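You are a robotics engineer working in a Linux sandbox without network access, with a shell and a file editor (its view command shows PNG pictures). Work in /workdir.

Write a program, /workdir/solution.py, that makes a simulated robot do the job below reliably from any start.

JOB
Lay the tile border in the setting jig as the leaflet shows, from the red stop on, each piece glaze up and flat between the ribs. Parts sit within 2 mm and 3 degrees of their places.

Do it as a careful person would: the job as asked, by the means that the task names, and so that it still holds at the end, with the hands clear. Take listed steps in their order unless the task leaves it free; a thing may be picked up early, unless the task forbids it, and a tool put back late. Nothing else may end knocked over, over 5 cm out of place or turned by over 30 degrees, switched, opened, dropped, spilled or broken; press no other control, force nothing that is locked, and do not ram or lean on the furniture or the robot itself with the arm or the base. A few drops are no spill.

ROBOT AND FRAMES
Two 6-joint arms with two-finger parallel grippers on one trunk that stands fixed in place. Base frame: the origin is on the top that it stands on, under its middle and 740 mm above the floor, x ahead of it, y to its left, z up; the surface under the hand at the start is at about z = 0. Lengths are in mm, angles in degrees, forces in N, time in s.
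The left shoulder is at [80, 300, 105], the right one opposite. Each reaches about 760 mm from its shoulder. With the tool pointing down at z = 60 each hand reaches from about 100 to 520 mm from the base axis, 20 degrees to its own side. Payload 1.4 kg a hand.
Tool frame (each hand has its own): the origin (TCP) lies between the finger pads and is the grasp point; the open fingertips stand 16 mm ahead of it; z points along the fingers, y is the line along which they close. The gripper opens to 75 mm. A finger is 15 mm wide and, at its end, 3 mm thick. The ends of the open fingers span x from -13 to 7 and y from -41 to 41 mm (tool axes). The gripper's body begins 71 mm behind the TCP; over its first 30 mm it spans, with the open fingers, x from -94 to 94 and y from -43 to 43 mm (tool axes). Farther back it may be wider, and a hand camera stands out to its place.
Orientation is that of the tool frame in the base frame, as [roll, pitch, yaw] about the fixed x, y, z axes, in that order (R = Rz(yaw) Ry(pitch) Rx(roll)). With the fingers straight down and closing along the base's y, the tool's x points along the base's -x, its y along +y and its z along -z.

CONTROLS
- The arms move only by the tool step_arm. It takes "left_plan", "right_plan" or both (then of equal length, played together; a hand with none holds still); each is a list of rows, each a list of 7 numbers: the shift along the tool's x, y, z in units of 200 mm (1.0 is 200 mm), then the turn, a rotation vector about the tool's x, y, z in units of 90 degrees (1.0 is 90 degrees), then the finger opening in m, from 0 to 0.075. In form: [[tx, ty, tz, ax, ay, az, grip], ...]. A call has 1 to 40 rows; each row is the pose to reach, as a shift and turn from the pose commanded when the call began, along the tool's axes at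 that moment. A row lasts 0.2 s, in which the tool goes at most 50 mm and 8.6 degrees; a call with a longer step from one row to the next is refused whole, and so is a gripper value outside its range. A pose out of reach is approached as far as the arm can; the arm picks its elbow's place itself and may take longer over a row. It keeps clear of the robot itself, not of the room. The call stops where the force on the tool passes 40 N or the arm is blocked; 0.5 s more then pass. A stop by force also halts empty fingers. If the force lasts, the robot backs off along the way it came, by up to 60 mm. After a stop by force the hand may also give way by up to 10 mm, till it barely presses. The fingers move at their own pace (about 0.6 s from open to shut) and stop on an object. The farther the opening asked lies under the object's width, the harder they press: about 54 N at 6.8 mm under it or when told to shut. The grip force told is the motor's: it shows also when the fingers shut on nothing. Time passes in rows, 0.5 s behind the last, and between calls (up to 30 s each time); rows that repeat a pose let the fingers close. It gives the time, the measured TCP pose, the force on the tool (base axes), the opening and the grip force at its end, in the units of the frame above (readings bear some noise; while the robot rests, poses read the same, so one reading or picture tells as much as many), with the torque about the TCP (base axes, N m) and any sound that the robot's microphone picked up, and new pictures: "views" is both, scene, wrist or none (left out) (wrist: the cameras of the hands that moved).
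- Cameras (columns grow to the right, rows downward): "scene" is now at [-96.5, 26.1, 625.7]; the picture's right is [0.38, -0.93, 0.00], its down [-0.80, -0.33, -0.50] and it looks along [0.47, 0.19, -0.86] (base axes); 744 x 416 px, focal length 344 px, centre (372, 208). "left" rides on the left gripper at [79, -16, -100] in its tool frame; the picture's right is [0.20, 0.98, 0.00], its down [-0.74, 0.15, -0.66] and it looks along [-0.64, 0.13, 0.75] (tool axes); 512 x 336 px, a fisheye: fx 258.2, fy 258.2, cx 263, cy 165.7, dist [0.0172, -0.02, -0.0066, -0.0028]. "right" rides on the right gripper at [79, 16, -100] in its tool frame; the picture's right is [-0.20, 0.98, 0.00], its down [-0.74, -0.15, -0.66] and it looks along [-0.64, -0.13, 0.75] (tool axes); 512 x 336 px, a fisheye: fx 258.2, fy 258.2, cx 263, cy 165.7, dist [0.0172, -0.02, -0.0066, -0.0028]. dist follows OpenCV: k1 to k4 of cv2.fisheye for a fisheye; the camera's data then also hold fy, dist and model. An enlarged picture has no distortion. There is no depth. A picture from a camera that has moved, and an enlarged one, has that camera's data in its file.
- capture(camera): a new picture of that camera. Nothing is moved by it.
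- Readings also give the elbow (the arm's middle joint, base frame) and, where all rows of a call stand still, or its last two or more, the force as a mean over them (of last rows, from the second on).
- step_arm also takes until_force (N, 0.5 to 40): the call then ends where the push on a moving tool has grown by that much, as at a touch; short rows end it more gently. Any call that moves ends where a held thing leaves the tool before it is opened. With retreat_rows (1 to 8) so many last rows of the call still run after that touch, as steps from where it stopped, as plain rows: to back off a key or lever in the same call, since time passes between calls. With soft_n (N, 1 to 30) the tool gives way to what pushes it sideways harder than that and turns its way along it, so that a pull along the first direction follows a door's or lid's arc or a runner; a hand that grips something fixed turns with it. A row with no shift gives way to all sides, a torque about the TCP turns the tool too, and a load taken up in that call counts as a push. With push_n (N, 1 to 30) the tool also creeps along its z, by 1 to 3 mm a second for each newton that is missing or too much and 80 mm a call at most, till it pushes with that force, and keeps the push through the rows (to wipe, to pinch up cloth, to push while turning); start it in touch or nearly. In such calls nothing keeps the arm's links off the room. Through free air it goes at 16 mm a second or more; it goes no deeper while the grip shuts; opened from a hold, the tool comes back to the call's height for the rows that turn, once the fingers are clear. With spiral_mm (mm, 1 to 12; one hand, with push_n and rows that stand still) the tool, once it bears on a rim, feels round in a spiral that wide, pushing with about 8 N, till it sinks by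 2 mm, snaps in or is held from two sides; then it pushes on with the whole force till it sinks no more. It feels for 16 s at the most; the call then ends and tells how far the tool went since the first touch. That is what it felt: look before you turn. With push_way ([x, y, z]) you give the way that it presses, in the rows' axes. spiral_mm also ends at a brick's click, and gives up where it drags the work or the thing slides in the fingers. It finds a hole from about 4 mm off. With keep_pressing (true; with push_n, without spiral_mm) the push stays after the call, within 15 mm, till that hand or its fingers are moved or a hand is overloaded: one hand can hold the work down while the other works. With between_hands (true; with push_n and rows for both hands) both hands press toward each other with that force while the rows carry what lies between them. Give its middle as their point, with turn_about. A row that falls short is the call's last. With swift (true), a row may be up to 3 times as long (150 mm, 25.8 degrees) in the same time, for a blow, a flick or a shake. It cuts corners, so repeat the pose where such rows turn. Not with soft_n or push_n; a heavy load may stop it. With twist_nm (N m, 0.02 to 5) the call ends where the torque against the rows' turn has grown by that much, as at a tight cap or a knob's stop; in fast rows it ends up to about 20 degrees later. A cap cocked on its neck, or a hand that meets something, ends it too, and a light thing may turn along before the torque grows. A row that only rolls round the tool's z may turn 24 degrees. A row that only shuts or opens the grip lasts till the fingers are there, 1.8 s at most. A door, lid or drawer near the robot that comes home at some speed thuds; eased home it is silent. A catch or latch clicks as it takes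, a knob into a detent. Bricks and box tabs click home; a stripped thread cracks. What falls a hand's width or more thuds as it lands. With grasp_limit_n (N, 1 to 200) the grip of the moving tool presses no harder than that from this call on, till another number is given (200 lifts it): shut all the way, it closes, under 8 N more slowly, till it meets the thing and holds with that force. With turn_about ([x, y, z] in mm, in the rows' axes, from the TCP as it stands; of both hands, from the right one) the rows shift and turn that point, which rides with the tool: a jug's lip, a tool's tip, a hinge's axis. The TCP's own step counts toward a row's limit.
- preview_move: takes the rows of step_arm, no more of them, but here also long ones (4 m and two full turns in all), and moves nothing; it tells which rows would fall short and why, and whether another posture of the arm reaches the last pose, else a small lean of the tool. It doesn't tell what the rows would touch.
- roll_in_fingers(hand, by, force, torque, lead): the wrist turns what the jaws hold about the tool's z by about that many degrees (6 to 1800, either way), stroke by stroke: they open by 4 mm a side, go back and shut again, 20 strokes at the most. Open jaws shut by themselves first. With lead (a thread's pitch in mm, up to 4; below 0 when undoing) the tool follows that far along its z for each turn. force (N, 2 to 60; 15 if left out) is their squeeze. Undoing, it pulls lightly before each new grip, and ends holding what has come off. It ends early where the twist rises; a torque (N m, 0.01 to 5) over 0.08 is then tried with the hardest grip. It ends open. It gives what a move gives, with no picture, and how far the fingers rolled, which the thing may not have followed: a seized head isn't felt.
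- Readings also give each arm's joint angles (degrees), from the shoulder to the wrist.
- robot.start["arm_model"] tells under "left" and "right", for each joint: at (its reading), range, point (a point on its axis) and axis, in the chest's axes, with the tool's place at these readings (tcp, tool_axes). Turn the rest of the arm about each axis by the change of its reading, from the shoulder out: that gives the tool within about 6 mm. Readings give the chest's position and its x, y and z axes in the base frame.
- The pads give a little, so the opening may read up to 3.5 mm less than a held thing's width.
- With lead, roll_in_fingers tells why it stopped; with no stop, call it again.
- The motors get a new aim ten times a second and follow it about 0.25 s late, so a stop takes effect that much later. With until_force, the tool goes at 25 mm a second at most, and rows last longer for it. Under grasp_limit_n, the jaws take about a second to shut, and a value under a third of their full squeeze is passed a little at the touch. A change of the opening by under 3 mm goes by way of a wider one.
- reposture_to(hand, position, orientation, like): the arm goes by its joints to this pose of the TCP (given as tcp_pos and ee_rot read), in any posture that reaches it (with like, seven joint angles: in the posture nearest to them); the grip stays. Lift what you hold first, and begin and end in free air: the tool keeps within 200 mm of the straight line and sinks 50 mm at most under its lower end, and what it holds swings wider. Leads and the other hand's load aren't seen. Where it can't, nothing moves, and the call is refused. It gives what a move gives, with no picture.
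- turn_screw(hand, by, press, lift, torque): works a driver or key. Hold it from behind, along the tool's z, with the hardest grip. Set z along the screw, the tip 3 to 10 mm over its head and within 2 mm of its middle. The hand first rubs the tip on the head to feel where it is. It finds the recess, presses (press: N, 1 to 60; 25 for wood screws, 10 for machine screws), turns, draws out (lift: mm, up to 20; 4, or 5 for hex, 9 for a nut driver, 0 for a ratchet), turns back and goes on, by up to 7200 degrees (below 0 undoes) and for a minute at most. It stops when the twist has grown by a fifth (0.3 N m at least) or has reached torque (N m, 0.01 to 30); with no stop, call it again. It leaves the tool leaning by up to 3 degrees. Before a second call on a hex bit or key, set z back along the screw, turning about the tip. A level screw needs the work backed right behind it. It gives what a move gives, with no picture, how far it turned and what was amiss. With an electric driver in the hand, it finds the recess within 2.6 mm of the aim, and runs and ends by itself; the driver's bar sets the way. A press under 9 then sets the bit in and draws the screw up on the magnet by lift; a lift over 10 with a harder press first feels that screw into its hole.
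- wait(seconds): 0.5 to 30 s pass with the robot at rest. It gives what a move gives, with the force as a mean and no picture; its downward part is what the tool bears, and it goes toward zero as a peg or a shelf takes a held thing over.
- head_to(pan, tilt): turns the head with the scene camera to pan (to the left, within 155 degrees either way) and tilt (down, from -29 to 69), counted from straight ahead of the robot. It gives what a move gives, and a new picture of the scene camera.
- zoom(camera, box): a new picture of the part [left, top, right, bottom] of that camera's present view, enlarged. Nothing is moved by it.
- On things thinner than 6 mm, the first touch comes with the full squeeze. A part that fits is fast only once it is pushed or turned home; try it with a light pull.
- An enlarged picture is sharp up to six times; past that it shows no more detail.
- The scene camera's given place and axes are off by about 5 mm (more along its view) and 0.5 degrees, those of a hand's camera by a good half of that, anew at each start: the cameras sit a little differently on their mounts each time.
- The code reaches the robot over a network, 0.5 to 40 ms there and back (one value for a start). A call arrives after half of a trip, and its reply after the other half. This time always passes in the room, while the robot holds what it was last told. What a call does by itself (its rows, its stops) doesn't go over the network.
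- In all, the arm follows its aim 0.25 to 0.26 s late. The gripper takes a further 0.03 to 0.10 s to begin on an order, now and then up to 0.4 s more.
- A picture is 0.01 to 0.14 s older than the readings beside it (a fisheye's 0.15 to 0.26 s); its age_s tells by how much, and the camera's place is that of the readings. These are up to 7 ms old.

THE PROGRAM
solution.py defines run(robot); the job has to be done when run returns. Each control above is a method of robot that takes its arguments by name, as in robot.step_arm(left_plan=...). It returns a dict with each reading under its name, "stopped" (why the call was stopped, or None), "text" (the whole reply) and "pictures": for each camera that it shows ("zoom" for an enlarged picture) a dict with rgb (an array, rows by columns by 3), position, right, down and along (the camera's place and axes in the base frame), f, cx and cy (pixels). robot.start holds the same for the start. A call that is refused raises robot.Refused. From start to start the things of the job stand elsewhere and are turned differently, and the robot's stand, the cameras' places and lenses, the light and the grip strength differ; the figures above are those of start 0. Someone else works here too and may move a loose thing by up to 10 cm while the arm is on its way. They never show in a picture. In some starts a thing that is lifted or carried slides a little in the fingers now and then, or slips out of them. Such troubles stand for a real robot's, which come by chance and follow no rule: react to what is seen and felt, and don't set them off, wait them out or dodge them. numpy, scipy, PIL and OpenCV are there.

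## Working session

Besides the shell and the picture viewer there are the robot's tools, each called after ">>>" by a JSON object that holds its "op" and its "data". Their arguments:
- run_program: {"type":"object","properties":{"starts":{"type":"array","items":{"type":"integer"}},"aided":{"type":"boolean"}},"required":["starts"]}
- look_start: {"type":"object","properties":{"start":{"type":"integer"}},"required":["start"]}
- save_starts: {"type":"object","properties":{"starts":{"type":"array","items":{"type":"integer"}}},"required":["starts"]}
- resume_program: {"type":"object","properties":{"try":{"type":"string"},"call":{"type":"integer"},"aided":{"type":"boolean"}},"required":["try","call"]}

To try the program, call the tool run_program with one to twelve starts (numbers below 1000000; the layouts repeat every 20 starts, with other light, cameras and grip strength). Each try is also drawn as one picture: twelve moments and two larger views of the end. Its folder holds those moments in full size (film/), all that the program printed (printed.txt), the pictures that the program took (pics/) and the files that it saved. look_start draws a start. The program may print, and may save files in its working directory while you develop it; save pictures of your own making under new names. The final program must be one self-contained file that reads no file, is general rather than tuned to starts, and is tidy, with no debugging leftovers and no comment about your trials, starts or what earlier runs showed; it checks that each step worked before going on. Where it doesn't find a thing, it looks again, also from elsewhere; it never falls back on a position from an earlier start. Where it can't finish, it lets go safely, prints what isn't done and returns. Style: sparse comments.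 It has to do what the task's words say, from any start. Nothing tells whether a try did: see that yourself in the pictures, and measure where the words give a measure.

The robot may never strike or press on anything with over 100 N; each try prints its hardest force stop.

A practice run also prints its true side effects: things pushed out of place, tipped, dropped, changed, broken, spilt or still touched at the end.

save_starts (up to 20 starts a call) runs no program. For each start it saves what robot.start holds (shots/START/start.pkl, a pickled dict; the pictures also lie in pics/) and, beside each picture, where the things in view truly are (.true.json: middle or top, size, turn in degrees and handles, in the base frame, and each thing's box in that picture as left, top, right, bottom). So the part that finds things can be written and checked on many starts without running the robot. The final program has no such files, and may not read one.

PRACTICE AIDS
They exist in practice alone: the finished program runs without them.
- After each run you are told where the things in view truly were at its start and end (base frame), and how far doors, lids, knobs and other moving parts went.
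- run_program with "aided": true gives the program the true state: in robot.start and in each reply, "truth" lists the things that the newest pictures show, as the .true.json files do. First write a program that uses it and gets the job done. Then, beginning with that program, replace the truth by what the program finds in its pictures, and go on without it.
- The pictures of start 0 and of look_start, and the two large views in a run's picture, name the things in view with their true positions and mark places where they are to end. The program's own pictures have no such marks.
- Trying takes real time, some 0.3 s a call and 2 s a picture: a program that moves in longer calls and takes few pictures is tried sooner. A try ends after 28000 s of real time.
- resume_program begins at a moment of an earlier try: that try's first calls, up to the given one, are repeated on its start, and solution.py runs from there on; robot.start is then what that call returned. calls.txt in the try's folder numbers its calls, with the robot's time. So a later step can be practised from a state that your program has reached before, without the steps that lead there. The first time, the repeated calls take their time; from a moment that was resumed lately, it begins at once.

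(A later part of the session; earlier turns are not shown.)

```bash
cd /workdir && cat src/a_geometry.py src/b_vision.py
```

```text
"""Lays the tile border in the setting jig.

The head camera finds the jig and the pieces. Each arm calibrates itself on the jig's ribs, and the hand cameras
measure every grasp and every placement. Pieces out of the laying arm's reach are passed over by way of the table.
Lengths are in mm, angles in radians.
"""
import itertools
from dataclasses import dataclass

import cv2
import numpy as np
from scipy import ndimage
from scipy.spatial import ConvexHull
from scipy.spatial.transform import Rotation

DEG = np.pi / 180
inv = np.linalg.inv
norm = np.linalg.norm

# The leaflet's order from the red stop on; the two liners follow.
BORDER = [("blue", "narrow"), ("white", "square"), ("orange", "narrow"), ("green", "square"),
          ("orange", "narrow"), ("white", "square"), ("blue", "narrow"), ("green", "square"),
          ("black", "liner"), ("black", "liner")]
SIZE = {"narrow": (23, 48, 12), "square": (48, 48, 12), "liner": (308, 16, 22)}
JOINT = 3.4
JIG_SIZE = (340, 124, 31)
JIG_FLOOR = 22.0
TRAY_FLOOR = 4.0
BOUNDS = np.cumsum([0] + [SIZE[form][0] + JOINT for _, form in BORDER[:8]])
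BOUNDS = BOUNDS - BOUNDS[-1] / 2
SLOTS = [(x, 0, 0) for x in (BOUNDS[1:] + BOUNDS[:-1]) / 2] + [(0, s * (32 + JOINT), 0) for s in (-1, 1)]


# ---------------------------------------------------------------- geometry

def shift(x=0.0, y=0.0, z=0.0):
    T = np.eye(4)
    T[:3, 3] = x, y, z
    return T


def turn(axis, angle):
    T = np.eye(4)
    i, j = (axis + 1) % 3, (axis + 2) % 3
    T[i, i] = T[j, j] = np.cos(angle)
    T[j, i] = np.sin(angle)
    T[i, j] = -T[j, i]
    return T


def flat_pose(x, y, z, yaw):
    return shift(x, y, z) @ turn(2, yaw)


def from_vector(v):
    T = shift(*v[:3])
    T[:3, :3] = Rotation.from_rotvec(v[3:]).as_matrix()
    return T


def to_vector(T):
    return np.r_[T[:3, 3], Rotation.from_matrix(T[:3, :3]).as_rotvec()]


def apply(T, X):
    return np.asarray(X, float) @ T[:3, :3].T + T[:3, 3]


def yaw_of(T):
    return np.arctan2(T[1, 0], T[0, 0])


def tilt_of(T):
    return np.arccos(np.clip(T[2, 2], -1, 1))


def spread(xy, z, tilt, yaw):
    """Standard deviations of a pose, the angles given in degrees."""
    return np.array([xy, xy, z, tilt * DEG, tilt * DEG, yaw * DEG])


def box_distance(T, size, X):
    """Distance, seen from above, from the points X to a box."""
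    local = (np.asarray(X)[..., :2] - T[:2, 3]) @ turn(2, yaw_of(T))[:2, :2]
    return norm(np.maximum(abs(local) - np.array(size[:2]) / 2, 0), axis=-1)


# ---------------------------------------------------------------- pictures and edge models

ANY, YELLOW, DARK = range(3)
TILE_BEVEL, GLAZE_LINE = 0.9, 9.8


class View:
    """An undistorted picture and its camera's pose."""

    def __init__(self, picture, pose=None):
        self.rgb = picture["rgb"].astype(np.float32)
        self.f, self.centre = picture["f"], np.array([picture["cx"], picture["cy"]])
        self.pose = camera_pose(picture) if pose is None else pose
        self.blocked = np.zeros(self.rgb.shape[:2], np.uint8)

    def project(self, X):
        c = apply(inv(self.pose), X)
        return c[..., :2] / np.maximum(c[..., 2:], 1e-3) * self.f + self.centre

    def sample(self, image, pixels):
        """Values of the image at the pixels, and which of these lie inside it."""
        p = (pixels - 0.5).astype(np.float32)
        inside = ((p >= 0) & (p <= np.array(image.shape[1::-1]) - 1)).all(-1)
        rows = p.reshape(-1, p.shape[-2], 2)
        values = cv2.remap(image, rows[..., 0], rows[..., 1], cv2.INTER_LINEAR, borderMode=cv2.BORDER_REPLICATE)
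        return values.reshape(p.shape[:-1] + image.shape[2:]), inside

    def block(self, X):
        """Marks what a convex body with these corners hides."""
        outline = cv2.convexHull(np.clip(self.project(X), -9999, 9999).astype(np.int32))
        cv2.fillConvexPoly(self.blocked, outline, 1)


def camera_pose(picture):
    T = shift(*picture["position"])
    u, _, v = np.linalg.svd(np.array([picture["right"], picture["down"], picture["along"]]).T)
    T[:3, :3] = u @ v
    return T


def yellowness(rgb):
    r, g, b = rgb[..., 0], rgb[..., 1], rgb[..., 2]
    return np.minimum(r, g) - b - 0.5 * abs(r - g)


def edge_points(a, b, outward, kind, step):
    """Rows of (point, half of its stretch, outward direction, kind) along the edge from a to b."""
    a, b = np.asarray(a, float), np.asarray(b, float)
    n = max(1, round(norm(b - a) / step))
    X = a + (b - a) * (np.arange(n)[:, None] + 0.5) / n
    return np.c_[X, np.tile(np.r_[(b - a) / n * 0.4, outward, kind], (n, 1))]


def hidden_by(T, size, eye, X, margin=0.6):
    """Which of the points X a box hides from the eye."""
    e, d = apply(inv(T), eye), (X - eye) @ T[:3, :3] + 1e-9
    half = np.array(size) / 2
    t = (np.array([-half - margin, half + margin])[:, None] + [0, 0, half[2]] - e) / d
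    return t.min(0).max(-1) < np.minimum(t.max(0).min(-1), 1)


class Shape:
    """A tile or a liner, without the edges under a given height; the origin is the middle of its underside."""

    def __init__(self, form, lowest=-1):
        self.form, self.size, self.lowest = form, SIZE[form], lowest
        a, b, h = self.size[0] / 2, self.size[1] / 2, self.size[2]
        if form == "liner":
            arc = [(b * np.cos(t), h - b + b * np.sin(t)) for t in np.linspace(0, np.pi, 13)]
            corners = [(x, y, z) for x in (-a, a) for y, z in arc + [(-b, 0), (b, 0)]]
        else:
            corners = [(i * (a - cut), j * (b - cut), z) for i in (-1, 1) for j in (-1, 1)
                       for cut, z in ((0, 0), (0, h - TILE_BEVEL), (0.3 * TILE_BEVEL, h - 0.3 * TILE_BEVEL),
                                      (TILE_BEVEL, h))]
        self.hull = ConvexHull(corners)

    def edges(self, eye):
        hull, rows = self.hull, []
        facing = hull.equations @ np.r_[eye, 1] > 0
        for face in np.flatnonzero(facing):
            for k, other in enumerate(hull.neighbors[face]):
                a, b = hull.points[np.delete(hull.simplices[face], k)]
                if not facing[other] and norm(a - b) > 1.5:
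                    outward = np.cross(b - a, a - eye)
                    outward *= np.sign(outward @ (a - [0, 0, self.size[2] / 2])) / norm(outward)
                    liner = self.form == "liner"
                    rows.append(edge_points(a, b, outward, DARK if liner else ANY, 6 if norm(a - b) > 99 else 3))
        if self.form != "liner":
            for axis, sign in itertools.product((0, 1), (-1, 1)):
                outward, along = np.eye(3)[axis] * sign, np.eye(3)[1 - axis] * (self.size[1 - axis] / 2 - 1)
                middle = outward * self.size[axis] / 2 + [0, 0, GLAZE_LINE]
                if (eye - middle) @ outward > 0.15 * norm(eye - middle):
                    rows.append(edge_points(middle - along, middle + along, [0, 0, 1], ANY, 3))
        rows = np.vstack(rows)
        return rows[rows[:, 2] > self.lowest]


SHAPES = {form: Shape(form) for form in SIZE}
TOPS = {form: Shape(form, 6) for form in SIZE}


class JigShape:
    """The yellow ribs and frame, with the pieces laid so far; the origin is the middle of the floor."""

    def __init__(self, laid=()):
        self.laid = dict(laid)
        rib = np.array([[-0.9, 0], [-0.9, 3.2], [0, 4], [0.9, 3.2], [0.9, 0]])
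        frame = np.array([[0, 0], [0, 5.9], [-4.3, 5.9], [-4.4, 0]])
        self.bars = [(1, 22, rib + [x, 0]) for x in BOUNDS[1:-1]]
        for sign in (-1, 1):
            self.bars += [(0, 152, rib + [sign * (24 + JOINT / 2), 0]),
                          (0, 153, (frame + [48.6, 0]) * [sign, 1]), (1, 43, (frame + [159.1, 0]) * [sign, 1])]

    def edges(self, eye):
        rows = []
        for axis, half, section in self.bars:
            along, across = np.eye(3)[axis], np.eye(3)[1 - axis]
            angle = np.arctan2(section[:, 0] - eye[1 - axis], eye[2] - section[:, 1])
            for sign, k in ((-1, angle.argmin()), (1, angle.argmax())):
                if section[k, 1] > 0:
                    middle = across * section[k, 0] + [0, 0, section[k, 1]]
                    rows.append(edge_points(middle - along * half, middle + along * half, across * sign, YELLOW, 6))
        rows = np.vstack(rows)
        owner = np.full(len(rows), -1)
        for slot, T in self.laid.items():
            if BORDER[slot][1] != "liner":
                E = TOPS[BORDER[slot][1]].edges(apply(inv(T), eye))[::2]
                rows = np.r_[rows, np.c_[apply(T, E[:, :3]), E[:, 3:6] @ T[:3, :3].T, E[:, 6:9] @ T[:3, :3].T, E[:, 9]]]
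                owner = np.r_[owner, np.full(len(E), slot)]
        keep = np.ones(len(rows), bool)
        for slot, T in self.laid.items():
            keep &= (owner == slot) | ~hidden_by(T, SIZE[BORDER[slot][1]], eye, rows[:, :3], 0.3)
        return rows[keep]


# ---------------------------------------------------------------- fitting a model to pictures

@dataclass
class Fit:
    pose: np.ndarray
    information: np.ndarray
    points: np.ndarray
    found: np.ndarray

    def support(self, where=slice(None)):
        """The share of the expected edge points that the pictures bear out."""
        found = self.found[where]
        return found.sum() / max(len(found), 6)


def trace(view, shape, T, pivot, sigma, least, boxes):
    """Edge strength across each visible model edge, and how a change of the pose moves that edge."""
    eye = view.pose[:3, 3]
    E = shape.edges(apply(inv(T), eye))
    X = apply(T, E[:, :3])
    at = view.project(X)
    blocked, keep = view.sample(view.blocked, at)
    keep &= blocked == 0
    for box, size in boxes:
        keep &= ~hidden_by(box, size, eye, X)
    E, X, at = E[keep], X[keep], at[keep]
    if not len(E):
        return None
    along = view.project(apply(T, E[:, :3] + E[:, 3:6] * 0.1)) * 10 - at * 10
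    normal = along[:, ::-1] * [-1, 1] / (norm(along, axis=1, keepdims=True) + 1e-9)
    normal *= np.sign(((view.project(apply(T, E[:, :3] + E[:, 6:9] * 0.1)) - at) * normal).sum(1))[:, None]
    moved = [apply(T @ pivot @ from_vector(step) @ inv(pivot), E[:, :3]) for step in np.eye(6) * 1e-4]
    jacobian = np.array([((view.project(Y) - at) * normal).sum(1) for Y in moved]).T / 1e-4
    reach = int(np.clip(3 * np.percentile(norm(jacobian * sigma, axis=1), 80), least, 130))
    offsets = np.arange(-reach - 1, reach + 1.1, 0.5)
    grid = (at[:, None, None] + np.linspace(-1, 1, 5)[:, None, None] * along[:, None, None]
            + offsets[:, None] * normal[:, None, None])
    profile = view.sample(view.rgb, grid)[0].mean(1)
    inner, outer = profile[:, :-4], profile[:, 4:]
    level = 0.5 * (inner + outer).mean(-1) + 0.3 * np.median(view.rgb[::8, ::8]) + 5
    kind = E[:, 9:]
    strength = np.select([kind == YELLOW, kind == DARK],
                         [yellowness(inner) - yellowness(outer), (outer - inner).mean(-1) * 0.7],
                         norm(outer - inner, axis=-1)) / level
    return E[:, :3], jacobian, np.maximum(strength, 0), reach


def anneal(traces, start, sigma):
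    """The change of pose that lays the most model points on edges."""
    rng = np.random.default_rng(0)
    V = start + rng.normal(size=(3000, 6)) * sigma * 1.3
    for stage in range(9):
        noise, score = 0.35 * 0.7 ** stage, -0.5 * (((V - start) / sigma) ** 2).sum(1) / 300
        for _, jacobian, strength, reach in traces:
            peaks = np.where(strength >= ndimage.maximum_filter1d(strength, 5, axis=1), np.tanh(strength / 0.25), 0)
            width = max(2.5, noise * reach * 0.5)
            bell = -np.minimum((np.arange(-int(width * 2), int(width * 2) + 1) / width) ** 2 / 2, 9)[None]
            soft = np.exp(ndimage.grey_dilation(np.log(peaks + 1e-4), structure=bell))
            index = np.clip(np.rint((V @ jacobian.T + reach) * 2).astype(int), 0, 4 * reach)
            score += soft[np.arange(len(soft)), index].sum(1) / sum(len(t[0]) for t in traces)
        best = V[np.argsort(-score)[:50]]
        V = np.r_[best, np.repeat(best, 20, 0) + rng.normal(size=(1000, 6)) * sigma * noise]
    return best[0]


def fit(shape, T, views, sigma, pivot=(0, 0, 0), boxes=(), search=2):
    """Refines the pose T, which is known to within sigma about the pivot, so that the shape matches the views."""
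    pivot, prior = shift(*pivot), T
    result = Fit(T, np.zeros((6, 6)), np.zeros((0, 3)), np.zeros(0, bool))
    for stage in range(search + 3):
        width = sigma * 0.5 ** stage if stage < search else 0
        traces = [t for view in views if (t := trace(view, shape, T, pivot, width, 4, boxes))]
        if not traces:
            break
        away = to_vector(inv(prior @ pivot) @ T @ pivot)
        if stage < search:
            step = anneal(traces, np.zeros(6), width)
        else:
            points, jacobian, strength = (np.concatenate([t[k] for t in traces]) for k in range(3))
            offsets = np.arange(-4, 4.1, 0.5)
            k = (strength * np.exp(-offsets ** 2 / 10))[:, 1:-1].argmax(1) + 1
            rows = np.arange(len(k))
            for _ in range(2):
                k = np.clip(k + np.argmax([strength[rows, k + d] for d in (-1, 0, 1)], 0) - 1, 1, len(offsets) - 2)
            a, b, c = (strength[rows, k + d] for d in (-1, 0, 1))
            offset = offsets[k] + 0.25 * np.clip((c - a) / np.maximum(2 * b - a - c, 1e-6), -1, 1)
            step, seen = np.zeros(6), b > 0.07
            for scale in (1.5, 1.0, 0.7, 0.5, 0.5):
                weight = seen * np.minimum(b / 0.2, 1) / (1 + ((offset - jacobian @ step) / scale) ** 2) ** 2
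                information = jacobian.T @ (jacobian * weight[:, None])
                step = np.linalg.solve(information + np.diag(sigma ** -2), jacobian.T @ (weight * offset) - away / sigma ** 2)
            result = Fit(None, information, points, seen & (abs(offset - jacobian @ step) < 1))
        T = result.pose = T @ pivot @ from_vector(step) @ inv(pivot)
    return result
```

```bash
cd /workdir && cat src/c_arm.py
```

```text
# ---------------------------------------------------------------- the arms' geometry

BASES = {"left": np.array([60, 300, 105]), "right": np.array([60, -300, 105])}
HEAD_POLE = np.array([-20, 0, 0])
LINKS = [(shift(), 2), (shift(20), 1), (shift(0, 0, 264), 1), (shift(245, 0, 60), 1), (shift(0, 0, -74), 0), (shift(), 2)]
DOWN = turn(1, np.pi)
TOOL = shift(-44, 0, -166.3) @ DOWN
LIMITS = np.array([[-148, -88, -58, -178, -88, -118], [148, 118, 85, -2, 88, 118]]) * DEG
MASSES = [(1, 1.4, (0, 0, 130)), (2, 1.0, (125, 0, 50)), (3, 0.45, (0, 0, -50)), (5, 0.9, (-10, 0, -60))]
TIP = 16.0
APEX = np.array([6.3, 1.4, 15.7])
FINGER = np.array([(x, y, z) for z, xs, ys in ((16.5, (-2, 7), (-0.7, 3.5)), (-8, (-20, 7), (-0.7, 10)),
                                               (-55, (-52, 12), (-0.7, 26))) for x in xs for y in ys])
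OPEN = 75.0
TOUCH = 18


def link_poses(side, q):
    poses = [shift(*BASES[side])]
    for (offset, axis), angle in zip(LINKS, q):
        poses.append(poses[-1] @ offset @ turn(axis, angle))
    return poses[1:]


def forward(side, q):
    return link_poses(side, q)[-1] @ TOOL


def inverse(side, T):
    """Joint angles for a tool pose; the elbow comes out straight if it is too far."""
    wrist = T @ inv(TOOL)
    w = wrist[:3, 3] - BASES[side]
    azimuth = np.arctan2(w[1], w[0])
    M = turn(2, -azimuth) @ wrist
    pitch = np.arctan2(M[0, 2], M[2, 2])
    x, z = np.hypot(w[0], w[1]) - 20 + 74 * np.sin(pitch), w[2] + 74 * np.cos(pitch)
    upper, lower = 264, np.hypot(245, 60)
    bend = np.arccos(np.clip((x * x + z * z - upper ** 2 - lower ** 2) / (2 * upper * lower), -1, 1))
    shoulder = np.arctan2(x, z) - np.arctan2(lower * np.sin(bend), upper + lower * np.cos(bend))
    elbow = bend - np.arctan2(245, 60)
    return np.array([azimuth, shoulder, elbow, pitch - shoulder - elbow, np.arcsin(np.clip(-M[1, 2], -1, 1)),
                     np.arctan2(M[1, 0], M[1, 1])])


def joint_margin(q):
    return min((q - LIMITS[0]).min(), (LIMITS[1] - q).min()) / DEG


def gravity_torques(side, q):
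    poses, torques = link_poses(side, q), np.zeros(6)
    for link, mass, centre in MASSES:
        at = apply(poses[link], centre)
        for k in range(1, link + 1):
            lever, axis = at - poses[k][:3, 3], poses[k][:3, LINKS[k][1]]
            torques[k] += 0.00981 * mass * (lever[0] * axis[1] - lever[1] * axis[0])
    return torques


def to_polar(side, T):
    """Azimuth, radius and height about an arm's base, and the hand's spin, pitch and roll."""
    x, y = T[:2, 3] - BASES[side][:2]
    azimuth = np.arctan2(y, x)
    angles = Rotation.from_matrix((turn(2, -azimuth) @ T @ DOWN)[:3, :3]).as_euler("ZYX")
    return np.r_[azimuth, np.hypot(x, y), T[2, 3], angles]


def from_polar(side, c):
    return (flat_pose(*BASES[side][:2], c[2], c[0]) @ shift(c[1]) @ turn(2, c[3]) @ turn(1, c[4]) @ turn(0, c[5]) @ DOWN)


def steps_between(A, B, length, angle):
    v = to_vector(inv(A) @ B)
    return int(max(norm(v[:3]) / length, norm(v[3:]) / angle)) + 1


def line(A, B, length=20, angle=5 * DEG):
    v, n = to_vector(inv(A) @ B), steps_between(A, B, length, angle)
    return [A @ from_vector(v * k / n) for k in range(1, n + 1)]


def arc(side, a, b):
    """Poses from one polar pose to another, with a soft start and stop."""
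    d = abs(b - a)
    n = int(1.5 * max(np.hypot(d[0] * max(a[1], b[1]), norm(d[1:3])) / 38,
                      (abs((b - a)[[0, 3]].sum()) + d[4:].sum()) / (7.5 * DEG), d[3] / (12 * DEG))) + 1
    s = np.arange(1, n + 1) / n
    return [from_polar(side, a + (b - a) * t) for t in s * s * (3 - 2 * s)]


# ---------------------------------------------------------------- self-calibration

FOOT, OFFSET, SAG, MOUNT, STRAY = (slice(k, k + 6) for k in range(0, 30, 6))
TARGET = slice(30, 34)


class Estimator:
    """A Kalman filter over the errors of an arm (its foot's pose, joint offsets and sag, its camera's mount, and what
    these leave unexplained at the present pose) and the place (x, y, z, yaw) of the thing that it is working on."""

    def __init__(self, side, camera):
        self.side, self.nominal_camera = side, camera
        self.mean, self.covariance = np.zeros(34), np.zeros((34, 34))
        self.reset(FOOT, [0, 0, 0, 0, -0.7 * DEG, 0], spread(4, 1.5, 0.5, 0))
        self.reset(OFFSET, 0, np.array([1.2, 1, 1.2, 2.5, 2.5, 3]) * DEG)
        self.reset(SAG, np.array([0, 0.02, 0.02, 0.8, 0.5, 0]) * DEG, np.array([0, 0.06, 0.08, 0.4, 0.5, 0]) * DEG)
        self.reset(MOUNT, 0, spread(2.5, 4, 0.4, 0.4))

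    def reset(self, part, mean, sigma):
        self.mean[part] = mean
        self.covariance[part], self.covariance[:, part] = 0, 0
        self.covariance[part, part] = np.diag(np.square(sigma))

    def aim(self, T, xy, z, yaw):
        self.reset(TARGET, [*T[:3, 3], yaw_of(T)], [xy, xy, z, yaw * DEG])

    def target(self):
        return flat_pose(*self.mean[TARGET])

    def tool(self, q, x):
        q = q + x[OFFSET] + x[SAG] * gravity_torques(self.side, q)
        return self.foot(x) @ forward(self.side, q) @ from_vector(x[STRAY])

    def foot(self, x):
        return shift(*BASES[self.side]) @ from_vector(x[FOOT]) @ shift(*-BASES[self.side])

    def camera(self, x):
        return self.nominal_camera @ from_vector(x[MOUNT])

    def joints_for(self, T):
        """The joint readings at which the tool truly is at T."""
        x = self.mean
        q = inverse(self.side, inv(self.foot(x)) @ T @ inv(from_vector(x[STRAY]))) - x[OFFSET]
        return q - x[SAG] * gravity_torques(self.side, q)

    def linearise(self, residual, x):
        r = residual(x)
        return r, np.array([residual(x + d) - r for d in np.eye(len(x)) * 1e-5]).T / 1e-5

    def update(self, residual, noise, gate=40):
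        """Takes in a measurement unless it is too unlikely."""
        x, P = self.mean, self.covariance
        for _ in range(3):
            r, J = self.linearise(residual, x)
            weight, innovation = inv(J @ P @ J.T + noise), J @ (x - self.mean) - r
            x = self.mean + P @ J.T @ weight @ innovation
        if innovation @ weight @ innovation > gate:
            return False
        self.mean, self.covariance = x, P - P @ J.T @ weight @ J @ P
        return True

    def discrepancy(self, q, seen, pivot):
        """The residual between the target's pose as the camera saw it and as the state predicts it."""
        P = shift(*pivot)
        return lambda x: to_vector(inv(flat_pose(*x[TARGET]) @ P) @ self.tool(q, x) @ self.camera(x) @ seen @ P)

    def uncertainty(self, q, pivot):
        expected = inv(self.tool(q, self.mean) @ self.camera(self.mean)) @ self.target()
        J = self.linearise(self.discrepancy(q, expected, pivot), self.mean)[1]
        return np.sqrt(np.diag(J @ self.covariance @ J.T))


def find_fingertips(views):
    """Pixels of the two open fingers' tips, which are the topmost things that stay dark in all the views."""
    brightest = np.max([view.rgb.mean(-1) for view in views], 0)
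    view, tips = views[0], []
    for sign in (-1, 1):
        apex = APEX * [1, sign, 1] + [0, sign * OPEN / 2, 0]
        u, v = view.project(apply(view.pose @ inv(view.mount), apex))
        left, top = int(u) - 45, int(v) - 40
        patch = cv2.resize(brightest[top:top + 100, left:left + 90], None, fx=4, fy=4, interpolation=cv2.INTER_LINEAR)
        labels = ndimage.label(patch < np.percentile(patch, [3, 50]).mean())[0]
        rows, columns = np.nonzero(labels == np.bincount(labels[-1], minlength=2)[1:].argmax() + 1)
        if len(rows) and rows.min() > 0:
            tips.append((apex, np.array([columns[rows < rows.min() + 12].mean() + 0.5, rows.min()]) / 4 + [left, top]))
    return tips


# ---------------------------------------------------------------- an arm

class Trouble(Exception):
    """A step did not work out; the job goes on after a new look."""


class Arm:
    """Moves in true poses, as far as the estimator knows them. It keeps the piece that it holds, that piece's pose in
    the tool's frame (hold), and the jig's pose as its own camera last measured it."""

    def __init__(self, robot, side):
        self.robot, self.side = robot, side
        self.grip, self.held, self.hold, self.jig = OPEN, None, None, None
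        self.read(robot.start)
        self.estimator = Estimator(side, inv(self.reading) @ camera_pose(robot.start["pictures"][side]))
        self.command, self.in_step, self.lead = self.reading, False, np.zeros(6)

    def read(self, reply):
        self.reading = shift(*reply[self.side + "_tcp_pos"])
        self.reading[:3, :3] = Rotation.from_euler("xyz", reply[self.side + "_ee_rot"], degrees=True).as_matrix()
        self.q = inverse(self.side, self.reading)
        self.opening = reply[self.side + "_opening"]

    def pose(self):
        return self.estimator.tool(self.q, self.estimator.mean)

    def margin(self, T):
        return joint_margin(self.estimator.joints_for(T))

    def follow(self, poses, **options):
        """Runs through the poses; false if the call was stopped."""
        return self.send([forward(self.side, self.estimator.joints_for(T) + self.lead) for T in poses], **options)

    def send(self, commands, **options):
        commands = [T for A, B in zip([self.command] + commands, commands) for T in line(A, B, 48, 8.4 * DEG)]
        commands += commands[-1:] * 2
        for first in range(0, len(commands), 20):
            batch = commands[first:first + 20]
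            rows = [to_vector(inv(self.command) @ T) / np.repeat([200, 90 * DEG], 3) for T in batch]
            plan = [[*map(float, row), self.grip / 1000] for row in rows]
            reply = self.robot.step_arm(**{self.side + "_plan": plan}, **options)
            self.read(reply)
            if reply["stopped"]:
                self.command, self.in_step, self.lead = self.reading, False, np.zeros(6)
                return False
            self.command = batch[-1]
        return True

    def resume(self):
        """The commanded pose is unknown at first and after a stop; this sets it."""
        if not self.in_step:
            self.command, self.in_step = self.reading, True
            angles = Rotation.from_matrix(self.reading[:3, :3]).as_euler("xyz", degrees=True)
            self.read(self.robot.reposture_to(hand=self.side, position=self.reading[:3, 3].tolist(),
                                              orientation=angles.tolist()))

    def move(self, T, **options):
        """Moves in a straight line."""
        start = self.estimator.tool(inverse(self.side, self.command) - self.lead, self.estimator.mean)
        return self.follow(line(start, T, 12), **options)

    def settle(self, T, tolerance, lever):
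        """Moves to T and leads the command until the sticking joints rest near enough to it. The tolerance holds
        sideways for points up to a lever's length from the TCP."""
        for attempt in range(12):
            if not self.move(T, until_force=TOUCH):
                return False
            error = T[:3, 3] - self.pose()[:3, 3]
            twist = abs(to_vector(inv(self.pose()) @ T)[5])
            if max(norm(error[:2]), twist * lever, abs(error[2]) / 2.5) < tolerance * (1 + attempt / 10):
                break
            self.lead = np.clip(self.lead + 0.7 * (self.estimator.joints_for(T) - self.q), -1.5 * DEG, 1.5 * DEG)
        return True

    def above(self, T, height):
        """The pose from which the shoulder alone lowers the tool to T; that way it strays least."""
        q = self.estimator.joints_for(T)
        q[1] -= height / (to_polar(self.side, T)[1] - 20)
        return self.estimator.tool(q, self.estimator.mean)

    def sink(self, T):
        """Lowers the tool to T; tells by how much it stays too high."""
        for _ in range(3):
            self.lead[1] += 0.25 * DEG
            free = self.move(T, until_force=TOUCH)
            if not free or self.pose()[2, 3] - T[2, 3] < 0.8:
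                break
        return self.pose()[2, 3] - T[2, 3]

    def rise(self, height):
        """Lifts the tool straight up until the fingertips, and what they hold, are at least that high."""
        T = self.pose()
        lowest = (T @ self.hold if self.held else T @ shift(0, 0, TIP))[2, 3]
        self.lead = np.zeros(6)
        return lowest > height - 3 or self.move(shift(0, 0, height - lowest) @ T)

    def set_grip(self, opening, **options):
        self.grip = opening
        return self.send([self.command] * 2, **options)

    def holds(self):
        return self.held is not None and -5 < self.opening - self.held.size[1] < 3

    def block(self, view):
        """Marks what the arm hides in a view of the head camera."""
        poses = link_poses(self.side, self.q)
        cube = np.array(list(itertools.product((-1, 1), repeat=3)))
        joints = [poses[0][:3, 3] * [1, 1, 0.3]] + [T[:3, 3] for T in poses[1:5]] + [apply(self.pose(), (-35, 0, -95))]
        for ends in zip(joints, joints[1:]):
            view.block(np.vstack([end + 44 * cube for end in ends]))
        view.block(apply(self.pose(), np.r_[[90, 0, -100] + cube * [18, 36, 18], [0, 0, -120] + 15 * cube]))
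        view.block(apply(self.pose(), np.r_[[0, 0, 10] + cube * [14, 22, 10], [-35, 0, -70] + cube * [66, 50, 10]]))

    def look(self):
        picture = self.robot.zoom(camera=self.side, box=[135, 0, 391, 256])["pictures"]["zoom"]
        self.estimator.reset(STRAY, 0, spread(0.5, 0.5, 0.2, 0.2))
        view = View(picture)
        view.mount = self.estimator.camera(self.estimator.mean)
        view.pose = self.pose() @ view.mount
        for sign in (-1, 1):
            view.block(apply(self.pose(), (FINGER + [0, self.opening / 2, 0]) * [1, sign, 1]))
        return view

    def measure(self, view, shape, pivot, least, boxes=()):
        """Finds the estimator's target in the view and corrects both; false if it is not there."""
        estimator = self.estimator
        sigma = np.hypot(estimator.uncertainty(self.q, pivot), spread(0.7, 0.7, 0.2, 0.2))
        search = int(np.clip(np.log2(sigma[:2].max()) + 0.5, 1, 3))
        result = fit(shape, estimator.target(), [view], sigma, pivot, boxes, search)
        if result.support() < least:
            return False
        noise = inv(result.information / 4 + np.diag(spread(99, 99, 99, 99) ** -2))
        noise += np.diag(spread(0.15, 0.2, 0.15, 0.05) ** 2)
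        found = estimator.update(estimator.discrepancy(self.q, inv(view.pose) @ result.pose, pivot), noise)
        view.mount = estimator.camera(estimator.mean)
        view.pose = self.pose() @ view.mount
        return found

    def locate_camera(self, views):
        """Corrects the camera's mount by where the fingertips show."""
        tips = find_fingertips(views)

        def residual(x):
            points = apply(inv(self.estimator.camera(x)), [apex for apex, _ in tips])
            return (points[:, :2] / points[:, 2:] * views[0].f + views[0].centre - [pixel for _, pixel in tips]).ravel()
        return len(tips) == 2 and self.estimator.update(residual, np.eye(4) * 0.7 ** 2)
```

```bash
cd /workdir && cat src/d_scene.py src/e_plan.py
```

```text
# ---------------------------------------------------------------- finding things with the head camera

# Logarithms of red, green and blue relative to the wooden top.
GLAZES = {"blue": (-1.5, -1.05, -0.45), "orange": (0, -0.48, -0.97), "green": (-0.26, 0, 0), "white": (0.08, 0.22, 0.45),
          "grey": (-0.2, -0.12, 0.05), "bare": (-0.2, -0.35, -0.45)}
TRAY = (-0.46, -0.38, -0.18)


@dataclass(eq=False)
class Piece:
    colour: str
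    form: str
    pose: np.ndarray

    @property
    def size(self):
        return SIZE[self.form]

    def __str__(self):
        return f"{self.colour} {self.form}"


def raster(xs, ys, z=0.0):
    return np.stack(np.meshgrid(xs, ys, [z]), -1)[:, :, 0].astype(float)


def chroma(tint):
    return tint - np.mean(tint, axis=-1, keepdims=True)


def colour_distance(tint, reference):
    d = tint - np.asarray(reference)
    return np.hypot(norm(chroma(d), axis=-1), 0.5 * d.mean(-1))


def balance(views):
    """Gives each view a tint: the logarithm of its colours, less that of the wooden top under the light there."""
    table, samples = raster(np.arange(80, 500, 8), np.arange(-700, 700, 8)), []
    for view in views:
        view.tint, pixels = np.log(view.rgb + 6), view.project(table)
        values, inside = view.sample(view.tint, pixels)
        samples.append((pixels[inside], values[inside]))
    values = np.concatenate([v for _, v in samples])
    values = values[values.mean(1) > np.percentile(values.mean(1), 30)]
    warmth = values[:, 0] - values[:, 2]
    wood = np.median(values[warmth > np.median(warmth)], 0)
    for view, (pixels, values) in zip(views, samples):
        def terms(p):
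            return np.dstack([np.ones(p.shape[:-1]), p / view.rgb.shape[1::-1] - 0.5])
        light, A = np.zeros((3, 3)), terms(pixels[None])[0]
        for limit in (0.6, 0.3, 0.2, 0.15):
            off = values - A @ light - wood
            use = (norm(chroma(off), axis=1) < 0.07) & (abs(off.mean(1)) < limit)
            light = np.linalg.solve(A[use].T @ A[use] + np.eye(3), A[use].T @ (values[use] - wood))
        everywhere = raster(np.arange(view.rgb.shape[1]), np.arange(view.rgb.shape[0]))[..., :2]
        view.tint = (view.tint - wood - terms(everywhere) @ light).astype(np.float32)


def facing(views, T):
    """The views, the one with T nearest to its middle first."""
    return sorted(views, key=lambda view: abs(view.project(T[:3, 3]) / view.rgb.shape[1::-1] - 0.5).max())


def tint_at(views, X):
    """The tint at the points X in the first view that shows them, else nan."""
    result = np.full(X.shape, np.nan)
    for view in views[::-1]:
        values, inside = view.sample(view.tint, view.project(X))
        result[inside] = values[inside]
    return result


def scan(view, image, height, cell, angles, rate, least):
    """Local maxima of rate(picture) over flat poses, where picture is the image seen from above, turned by each angle."""
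    eye, axis = view.pose[:3, 3], view.pose[:3, :3] @ np.r_[(np.array(image.shape[1::-1]) / 2 - view.centre) / view.f, 1]
    middle, n = eye + axis * (height - eye[2]) / axis[2], int(500 / cell)
    camera = np.array([[view.f, 0, view.centre[0] - 0.5], [0, view.f, view.centre[1] - 0.5], [0, 0, 1]])
    peaks = []
    for angle in angles:
        frame = flat_pose(*middle, angle) @ shift(-n * cell, -n * cell)
        homography = camera @ (inv(view.pose) @ frame)[:3, [0, 1, 3]] * [cell, cell, 1]
        score = rate(cv2.warpPerspective(image, homography, (2 * n, 2 * n), flags=cv2.INTER_LINEAR | cv2.WARP_INVERSE_MAP))
        for row, column in np.argwhere((score > least) & (score >= cv2.dilate(score, np.ones((9, 9))))):
            T = frame @ shift(column * cell, row * cell)
            if 20 < T[0, 3] < 580 and abs(T[1, 3]) < 800:
                peaks.append((score[row, column], T))
    return peaks


def strongest(peaks, apart):
    kept = []
    for peak in sorted(peaks, key=lambda peak: -peak[0]):
        if all(norm(peak[1][:2, 3] - other[1][:2, 3]) > apart for other in kept):
            kept.append(peak)
    return kept


def patch_mean(picture, cell, length, width):
    return cv2.blur(picture, (int(length / cell) | 1, int(width / cell) | 1))


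def moved(picture, cell, x, y):
    """For each pixel, the value at (x, y) from it."""
    return np.roll(picture, (-round(y / cell), -round(x / cell)), (0, 1))


def find_jig(views, laid):
    def rate(picture):
        yellow, red = cv2.split(picture)
        sides, ends = patch_mean(yellow, 4, 300, 4), patch_mean(yellow, 4, 4, 80)
        frame = sum(moved(sides, 4, 0, s * 47) - moved(sides, 4, 0, s * 60) + 0.5 * moved(ends, 4, s * 157, 0) for s in (-1, 1))
        return np.minimum(frame / 3, 0.5) * np.minimum(0.3 + moved(patch_mean(red, 4, 4, 70), 4, -166, 0), 1)

    peaks, shape = [], JigShape(laid)
    for view in views:
        r, g, b = np.moveaxis(view.tint, -1, 0)
        marks = np.clip(np.dstack([g - b - 0.1, r - g - 0.3]) * 2.5, 0, 1)
        peaks += scan(view, cv2.GaussianBlur(marks, (0, 0), 2), JIG_FLOOR + 6, 4, np.arange(0, 360, 3) * DEG, rate, 0.05)
    fits = [fit(shape, shift(0, 0, -6) @ T, facing(views, T)[:1], spread(4, 0.3, 0.3, 1.5))
            for _, T in strongest(peaks, 60)[:3]]
    best = max(fits, key=Fit.support, default=None)
    return flat_pose(*best.pose[:2, 3], JIG_FLOOR, yaw_of(best.pose)) if best and best.support() > 0.55 else None


def tile_candidates(views, form):
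    """Rectangles of the tile's size with an edge on every side and none inside."""
    a, b = SIZE[form][:2]

    def rate(picture):
        across = [np.tanh(np.sqrt(cv2.transform(cv2.Sobel(picture, -1, *order) ** 2, np.ones((1, 3)))) / 1.2)
                  for order in ((1, 0), (0, 1))]
        ends = cv2.dilate(patch_mean(across[0], 2, 1, b - 6), np.ones((1, 2)))
        flanks = cv2.dilate(patch_mean(across[1], 2, a - 6, 1), np.ones((2, 1)))
        sides = [moved(ends, 2, s * a / 2, 0) for s in (-1, 1)] + [moved(flanks, 2, 0, s * b / 2) for s in (-1, 1)]
        return (np.min(sides, 0) + np.mean(sides, 0)) / 2 - 2 * patch_mean(across[0] + across[1], 2, a - 12, b - 12)

    angles = np.arange(0, 90 if a == b else 180, 7.5) * DEG
    peaks = [peak for view in views for peak in scan(view, 2 * np.exp(view.tint / 2), 15, 2, angles, rate, 0.3)]
    return [(score, form, shift(0, 0, -12) @ T) for score, T in strongest(peaks, 14)[:16]]


def liner_candidates(views):
    """Dark bars of the liner's size."""
    def rate(dark):
        third, flank, end = (patch_mean(dark, 3, *size) for size in ((100, 12), (280, 6), (20, 12)))
        return (np.mean([moved(third, 3, x, 0) for x in (-104, -104, 0, 104, 104)], 0)
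                - np.maximum(moved(flank, 3, 0, -27), moved(flank, 3, 0, 27))
                - 0.1 * (moved(end, 3, -172, 0) + moved(end, 3, 172, 0)))

    peaks = [peak for view in views for peak in
             scan(view, np.clip(-0.7 - view.tint.mean(-1), 0, 1), 13, 3, np.arange(0, 180, 3) * DEG, rate, 0.3)]
    return [(score + 1, "liner", shift(0, 0, -11) @ T) for score, T in strongest(peaks, 25)[:6]]


def glaze_colour(views, form, T):
    a, b, h = SIZE[form]
    share = np.linspace(-0.35, 0.35, 7)
    tint = np.median(tint_at(facing(views, T), apply(T, raster(share * a, share * b, h))), (0, 1))
    return min(GLAZES, key=lambda name: colour_distance(tint, GLAZES[name]))


def identify(views, form, T, boxes):
    """The piece that a candidate shows, lying in a tray or on the table; None if the views do not bear it out."""
    a, b, h = SIZE[form]
    views = facing(views, T)
    eye = views[0].pose[:3, 3]
    X = apply(T, raster(np.arange(-a / 2 - 22, a / 2 + 22, 3), np.arange(-b / 2 - 22, b / 2 + 22, 3))).reshape(-1, 3)
    ring = tint_at(views, X[None])[0][~np.any([hidden_by(*box, eye, X, 5) for box in boxes + [(T, SIZE[form])]], 0)]
    wood, tray = np.sum(colour_distance(ring, 0) < 0.12), np.sum(colour_distance(ring, TRAY) < 0.12)
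    if wood + tray <= 0.52 * len(ring):
        return None
    floor = TRAY_FLOOR if tray > 0.4 * wood else 0
    top = T[:3, 3] + [0, 0, h]
    top += (eye - top) * (floor - T[2, 3]) / (eye - top)[2]
    sigma = spread(3, 0.1, 0.1, 1.5) * [3, 1, 1, 1, 1, 1] if form == "liner" else spread(2, 0.1, 0.1, 4)
    result = fit(SHAPES[form], flat_pose(*top[:2], floor, yaw_of(T)), views[:1], sigma, boxes=boxes)
    T = flat_pose(*result.pose[:2, 3], floor, yaw_of(result.pose))
    if result.support() < 0.5:
        return None
    return Piece("black" if form == "liner" else glaze_colour(views, form, T), form, T)


def find_pieces(views, jig):
    """The loose pieces, those outside the jig."""
    candidates = liner_candidates(views) + tile_candidates(views, "square") + tile_candidates(views, "narrow")
    pieces = []
    for _, form, T in sorted(candidates, key=lambda candidate: -candidate[0]):
        boxes = [(p.pose, p.size) for p in pieces] + [(shift(0, 0, -JIG_FLOOR) @ jig, JIG_SIZE)]
        if all(box_distance(*box, T[:3, 3]) > 6 for box in boxes):
            pieces += filter(None, [identify(views, form, T, boxes)])
    return pieces


def room_on_table(views):
    """A function that tells how far the bare top extends around points."""
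    cell, corner = 4, np.array([-40, -500])
    X = raster(corner[0] + np.arange(130) * cell, corner[1] + np.arange(250) * cell)
    off = np.fmin.reduce([colour_distance(tint_at([view], X), 0) for view in views])
    bare = ndimage.median_filter(off < 0.14, 3)
    specks = ndimage.binary_fill_holes(bare) & ~ndimage.binary_dilation(ndimage.binary_opening(~bare, np.ones((5, 5))), iterations=3)
    room = ndimage.distance_transform_edt(np.pad(bare | specks, 1))[1:-1, 1:-1] * cell
    return lambda points: ndimage.map_coordinates(room, ((points[:, :2] - corner) / cell).T[::-1], order=1)


# ---------------------------------------------------------------- planning

TRAVEL = 56
CARRY = {"narrow": 46, "square": 46, "liner": 56}
GRIP_HEIGHT = {"narrow": 5.5, "square": 5.5, "liner": 9.5}
TILTS = np.array([0, 8, -8, 16, -16, 24, -24]) * DEG
HAND = np.array([(x, y, z) for x in (-94, 94) for y in (-43, 43) for z in (-71, -110)])


def corners(T, size):
    return apply(T, [(i * size[0] / 2, j * size[1] / 2, 0) for i in (-1, 1) for j in (-1, 1)])


def slot_pose(jig, slot):
    return jig @ shift(*SLOTS[slot])


def lifted(T, height):
    return shift(0, 0, height - T[2, 3]) @ T


def grip_pose(form, spin, tilt):
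    """The tool's pose in the frame of the piece that it grips, leaning about the line along which it closes."""
    height = GRIP_HEIGHT[form] + 3 * abs(np.sin(tilt))
    return shift(0, 0, height) @ turn(2, spin) @ turn(1, -tilt) @ DOWN @ shift(-2, 0, -TIP)


def finger_room(piece, grip, others):
    """The gap that is free beside the two gripped sides."""
    sides = [(x, y * piece.size[1] / 2, 0) for x in (-12, 0, 12) for y in (-1, 1)]
    points = apply(piece.pose @ turn(2, yaw_of(grip)), sides)
    return min([box_distance(p.pose, p.size, points).min() for p in others if p is not piece], default=99)


class Planner:
    """Keeps hands and liners clear of the robot's own posts, and of what stands behind the farthest part of the job."""

    def __init__(self, far):
        self.far, self.rng = far, np.random.default_rng(0)

    def clear(self, arm, T, hold=None, margin=3):
        """Whether the arm reaches T without touching anything; hold is given for a liner in the hand."""
        posts, radii = np.array([HEAD_POLE, *BASES.values()]), np.array([45, 80, 80])
        hand = apply(T, HAND)
        if (arm.margin(T) < margin or (hand[:, 0] > self.far + 35 + 0.3 * hand[:, 2]).any()
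                or (box_distance(T @ shift(0, 0, -85), (188, 86), posts) < radii).any()):
            return False
        return hold is None or (corners(T @ hold, SIZE["liner"])[:, 0].max() < self.far + 20
                                and (box_distance(T @ hold, SIZE["liner"], posts) > radii).all())

    def effort(self, arm, form, pose, grip):
        """The cost of gripping or releasing a piece at that pose; infinite if it cannot be done."""
        ends = [pose @ grip, lifted(pose, CARRY[form] + 6) @ grip]
        if not all(self.clear(arm, T, inv(grip) if form == "liner" else None) for T in ends):
            return np.inf
        crowding = max(0, apply(ends[0], HAND)[:, 0].max() - self.far - 20) / 6
        return 25 / min(arm.margin(T) for T in ends) + crowding

    def grips(self, arm, piece, others):
        """(cost, grip) for each way in which the arm can pick the piece up."""
        options = []
        for spin, tilt in itertools.product(np.arange(0, 6, np.pi / 2 if piece.form == "square" else np.pi), TILTS):
            grip = grip_pose(piece.form, spin, tilt)
            cost = self.effort(arm, piece.form, piece.pose, grip) + (tilt / (8 * DEG)) ** 2
            if cost < np.inf:
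                options.append((cost + 3 * max(0, 14 - finger_room(piece, grip, others)), grip))
        return options

    def seat(self, arm, form, grip, jig, slot):
        """(cost, the piece's pose in the jig) for the best way round; the camera sees more from the empty side."""
        options = []
        for spin in np.arange(2) * np.pi + (0 if abs(grip[1, 1]) > 0.7 else np.pi / 2):
            pose = shift(*SLOTS[slot]) @ turn(2, spin)
            options.append((self.effort(arm, form, jig @ pose, grip) + 1.5 * ((pose @ grip)[0, 0] < 0), pose))
        return min(options, key=lambda option: option[0])

    def direct(self, arm, piece, others, jig, slot):
        """(cost, grip) for each way in which the arm can take the piece to its slot."""
        options = [(cost + self.seat(arm, piece.form, grip, jig, slot)[0], grip) for cost, grip in self.grips(arm, piece, others)]
        return [option for option in options if option[0] < np.inf]

    def relay(self, giver, taker, piece, others, room, jig, slot):
        """(cost, grip, pose) for ways to set the piece down on the bare table where the taker can go on with it."""
        grips, options = self.grips(giver, piece, others), []
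        axis = np.linspace(-0.5, 0.5, 15)[:, None] * [piece.size[0], 0, 0]
        spots = [flat_pose(x, y, 0, yaw * DEG) for x in range(50, 400, 15) for y in range(-300, 301, 20) for yaw in range(0, 360, 20)]
        spots.sort(key=lambda T: max(norm(T[:2, 3] - base[:2]) for base in BASES.values()) + self.rng.uniform(0, 60))
        for pose in spots if grips else []:
            if room(apply(pose, axis)).min() > piece.size[1] / 2 + 20:
                cost, grip = min(((c + self.effort(giver, piece.form, pose, g), g) for c, g in grips), key=lambda o: o[0])
                onward = cost < np.inf and self.direct(taker, Piece(piece.colour, piece.form, pose), [], jig, slot)
                if onward:
                    options.append((cost + min(c for c, _ in onward), grip, pose))
                if len(options) == 25:
                    break
        return options

    def route(self, arm, goal):
        """Poses that lead to the goal; by way of others if the direct swing is not clear."""
        hold = arm.hold if arm.held and arm.held.form == "liner" else None
        a, b = to_polar(arm.side, arm.pose()), to_polar(arm.side, goal)
        detours = [[]]
        for _ in range(400):
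            vias = [a + (b - a) * share for share in np.sort(self.rng.uniform(0, 1, self.rng.integers(1, 4)))]
            for via in vias:
                via[[0, 1, 3]] = via[0] + self.rng.normal() * 0.3, self.rng.uniform(190, 380), via[3] + self.rng.normal() * 0.5
            detours.append(vias)
        detours.sort(key=lambda vias: sum(norm((d - c) * [300, 1, 1, 100, 0, 0]) + 40 for c, d in zip([a] + vias, vias + [b])))
        for vias in detours:
            poses = [T for c, d in zip([a] + vias, vias + [b]) for T in arc(arm.side, c, d)]
            if all(self.clear(arm, T, hold, 0.5) or min(norm(to_vector(inv(T) @ end) * [1, 1, 1, 150, 150, 150])
                                                         for end in (poses[0], goal)) < 12 for T in poses):
                return poses
        raise Trouble("there is no clear way for the hand")

    def viewpoints(self, arm, jig, count):
        """Tool poses, as unlike each other as can be, from which the hand camera sees the jig well."""
        options = []
        for _ in range(4000):
            tilt, distance = self.rng.uniform(-10, 35), self.rng.uniform(170, 360)
            frame = jig @ shift(self.rng.uniform(-110, 110)) @ turn(2, self.rng.uniform(-np.pi, np.pi))
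            T = frame @ turn(1, -tilt * DEG) @ turn(0, self.rng.uniform(-8, 8) * DEG) @ DOWN @ shift(0.4 * distance - 79, 0, 100 - 0.92 * distance)
            if T[2, 3] > 90 and self.clear(arm, shift(15) @ T, margin=6) and self.clear(arm, T, margin=6):
                options.append((arm.estimator.joints_for(T) * [2, 2, 2, 2, 2, 1], distance / 120 + abs(tilt) / 50, T))
        chosen = []
        while options and len(chosen) < count:
            chosen.append(max(options, key=lambda o: min([norm(o[0] - c[0]) for c in chosen], default=0) - o[1]))
            options = [o for o in options if o is not chosen[-1]]
        return [T for _, _, T in chosen]
```

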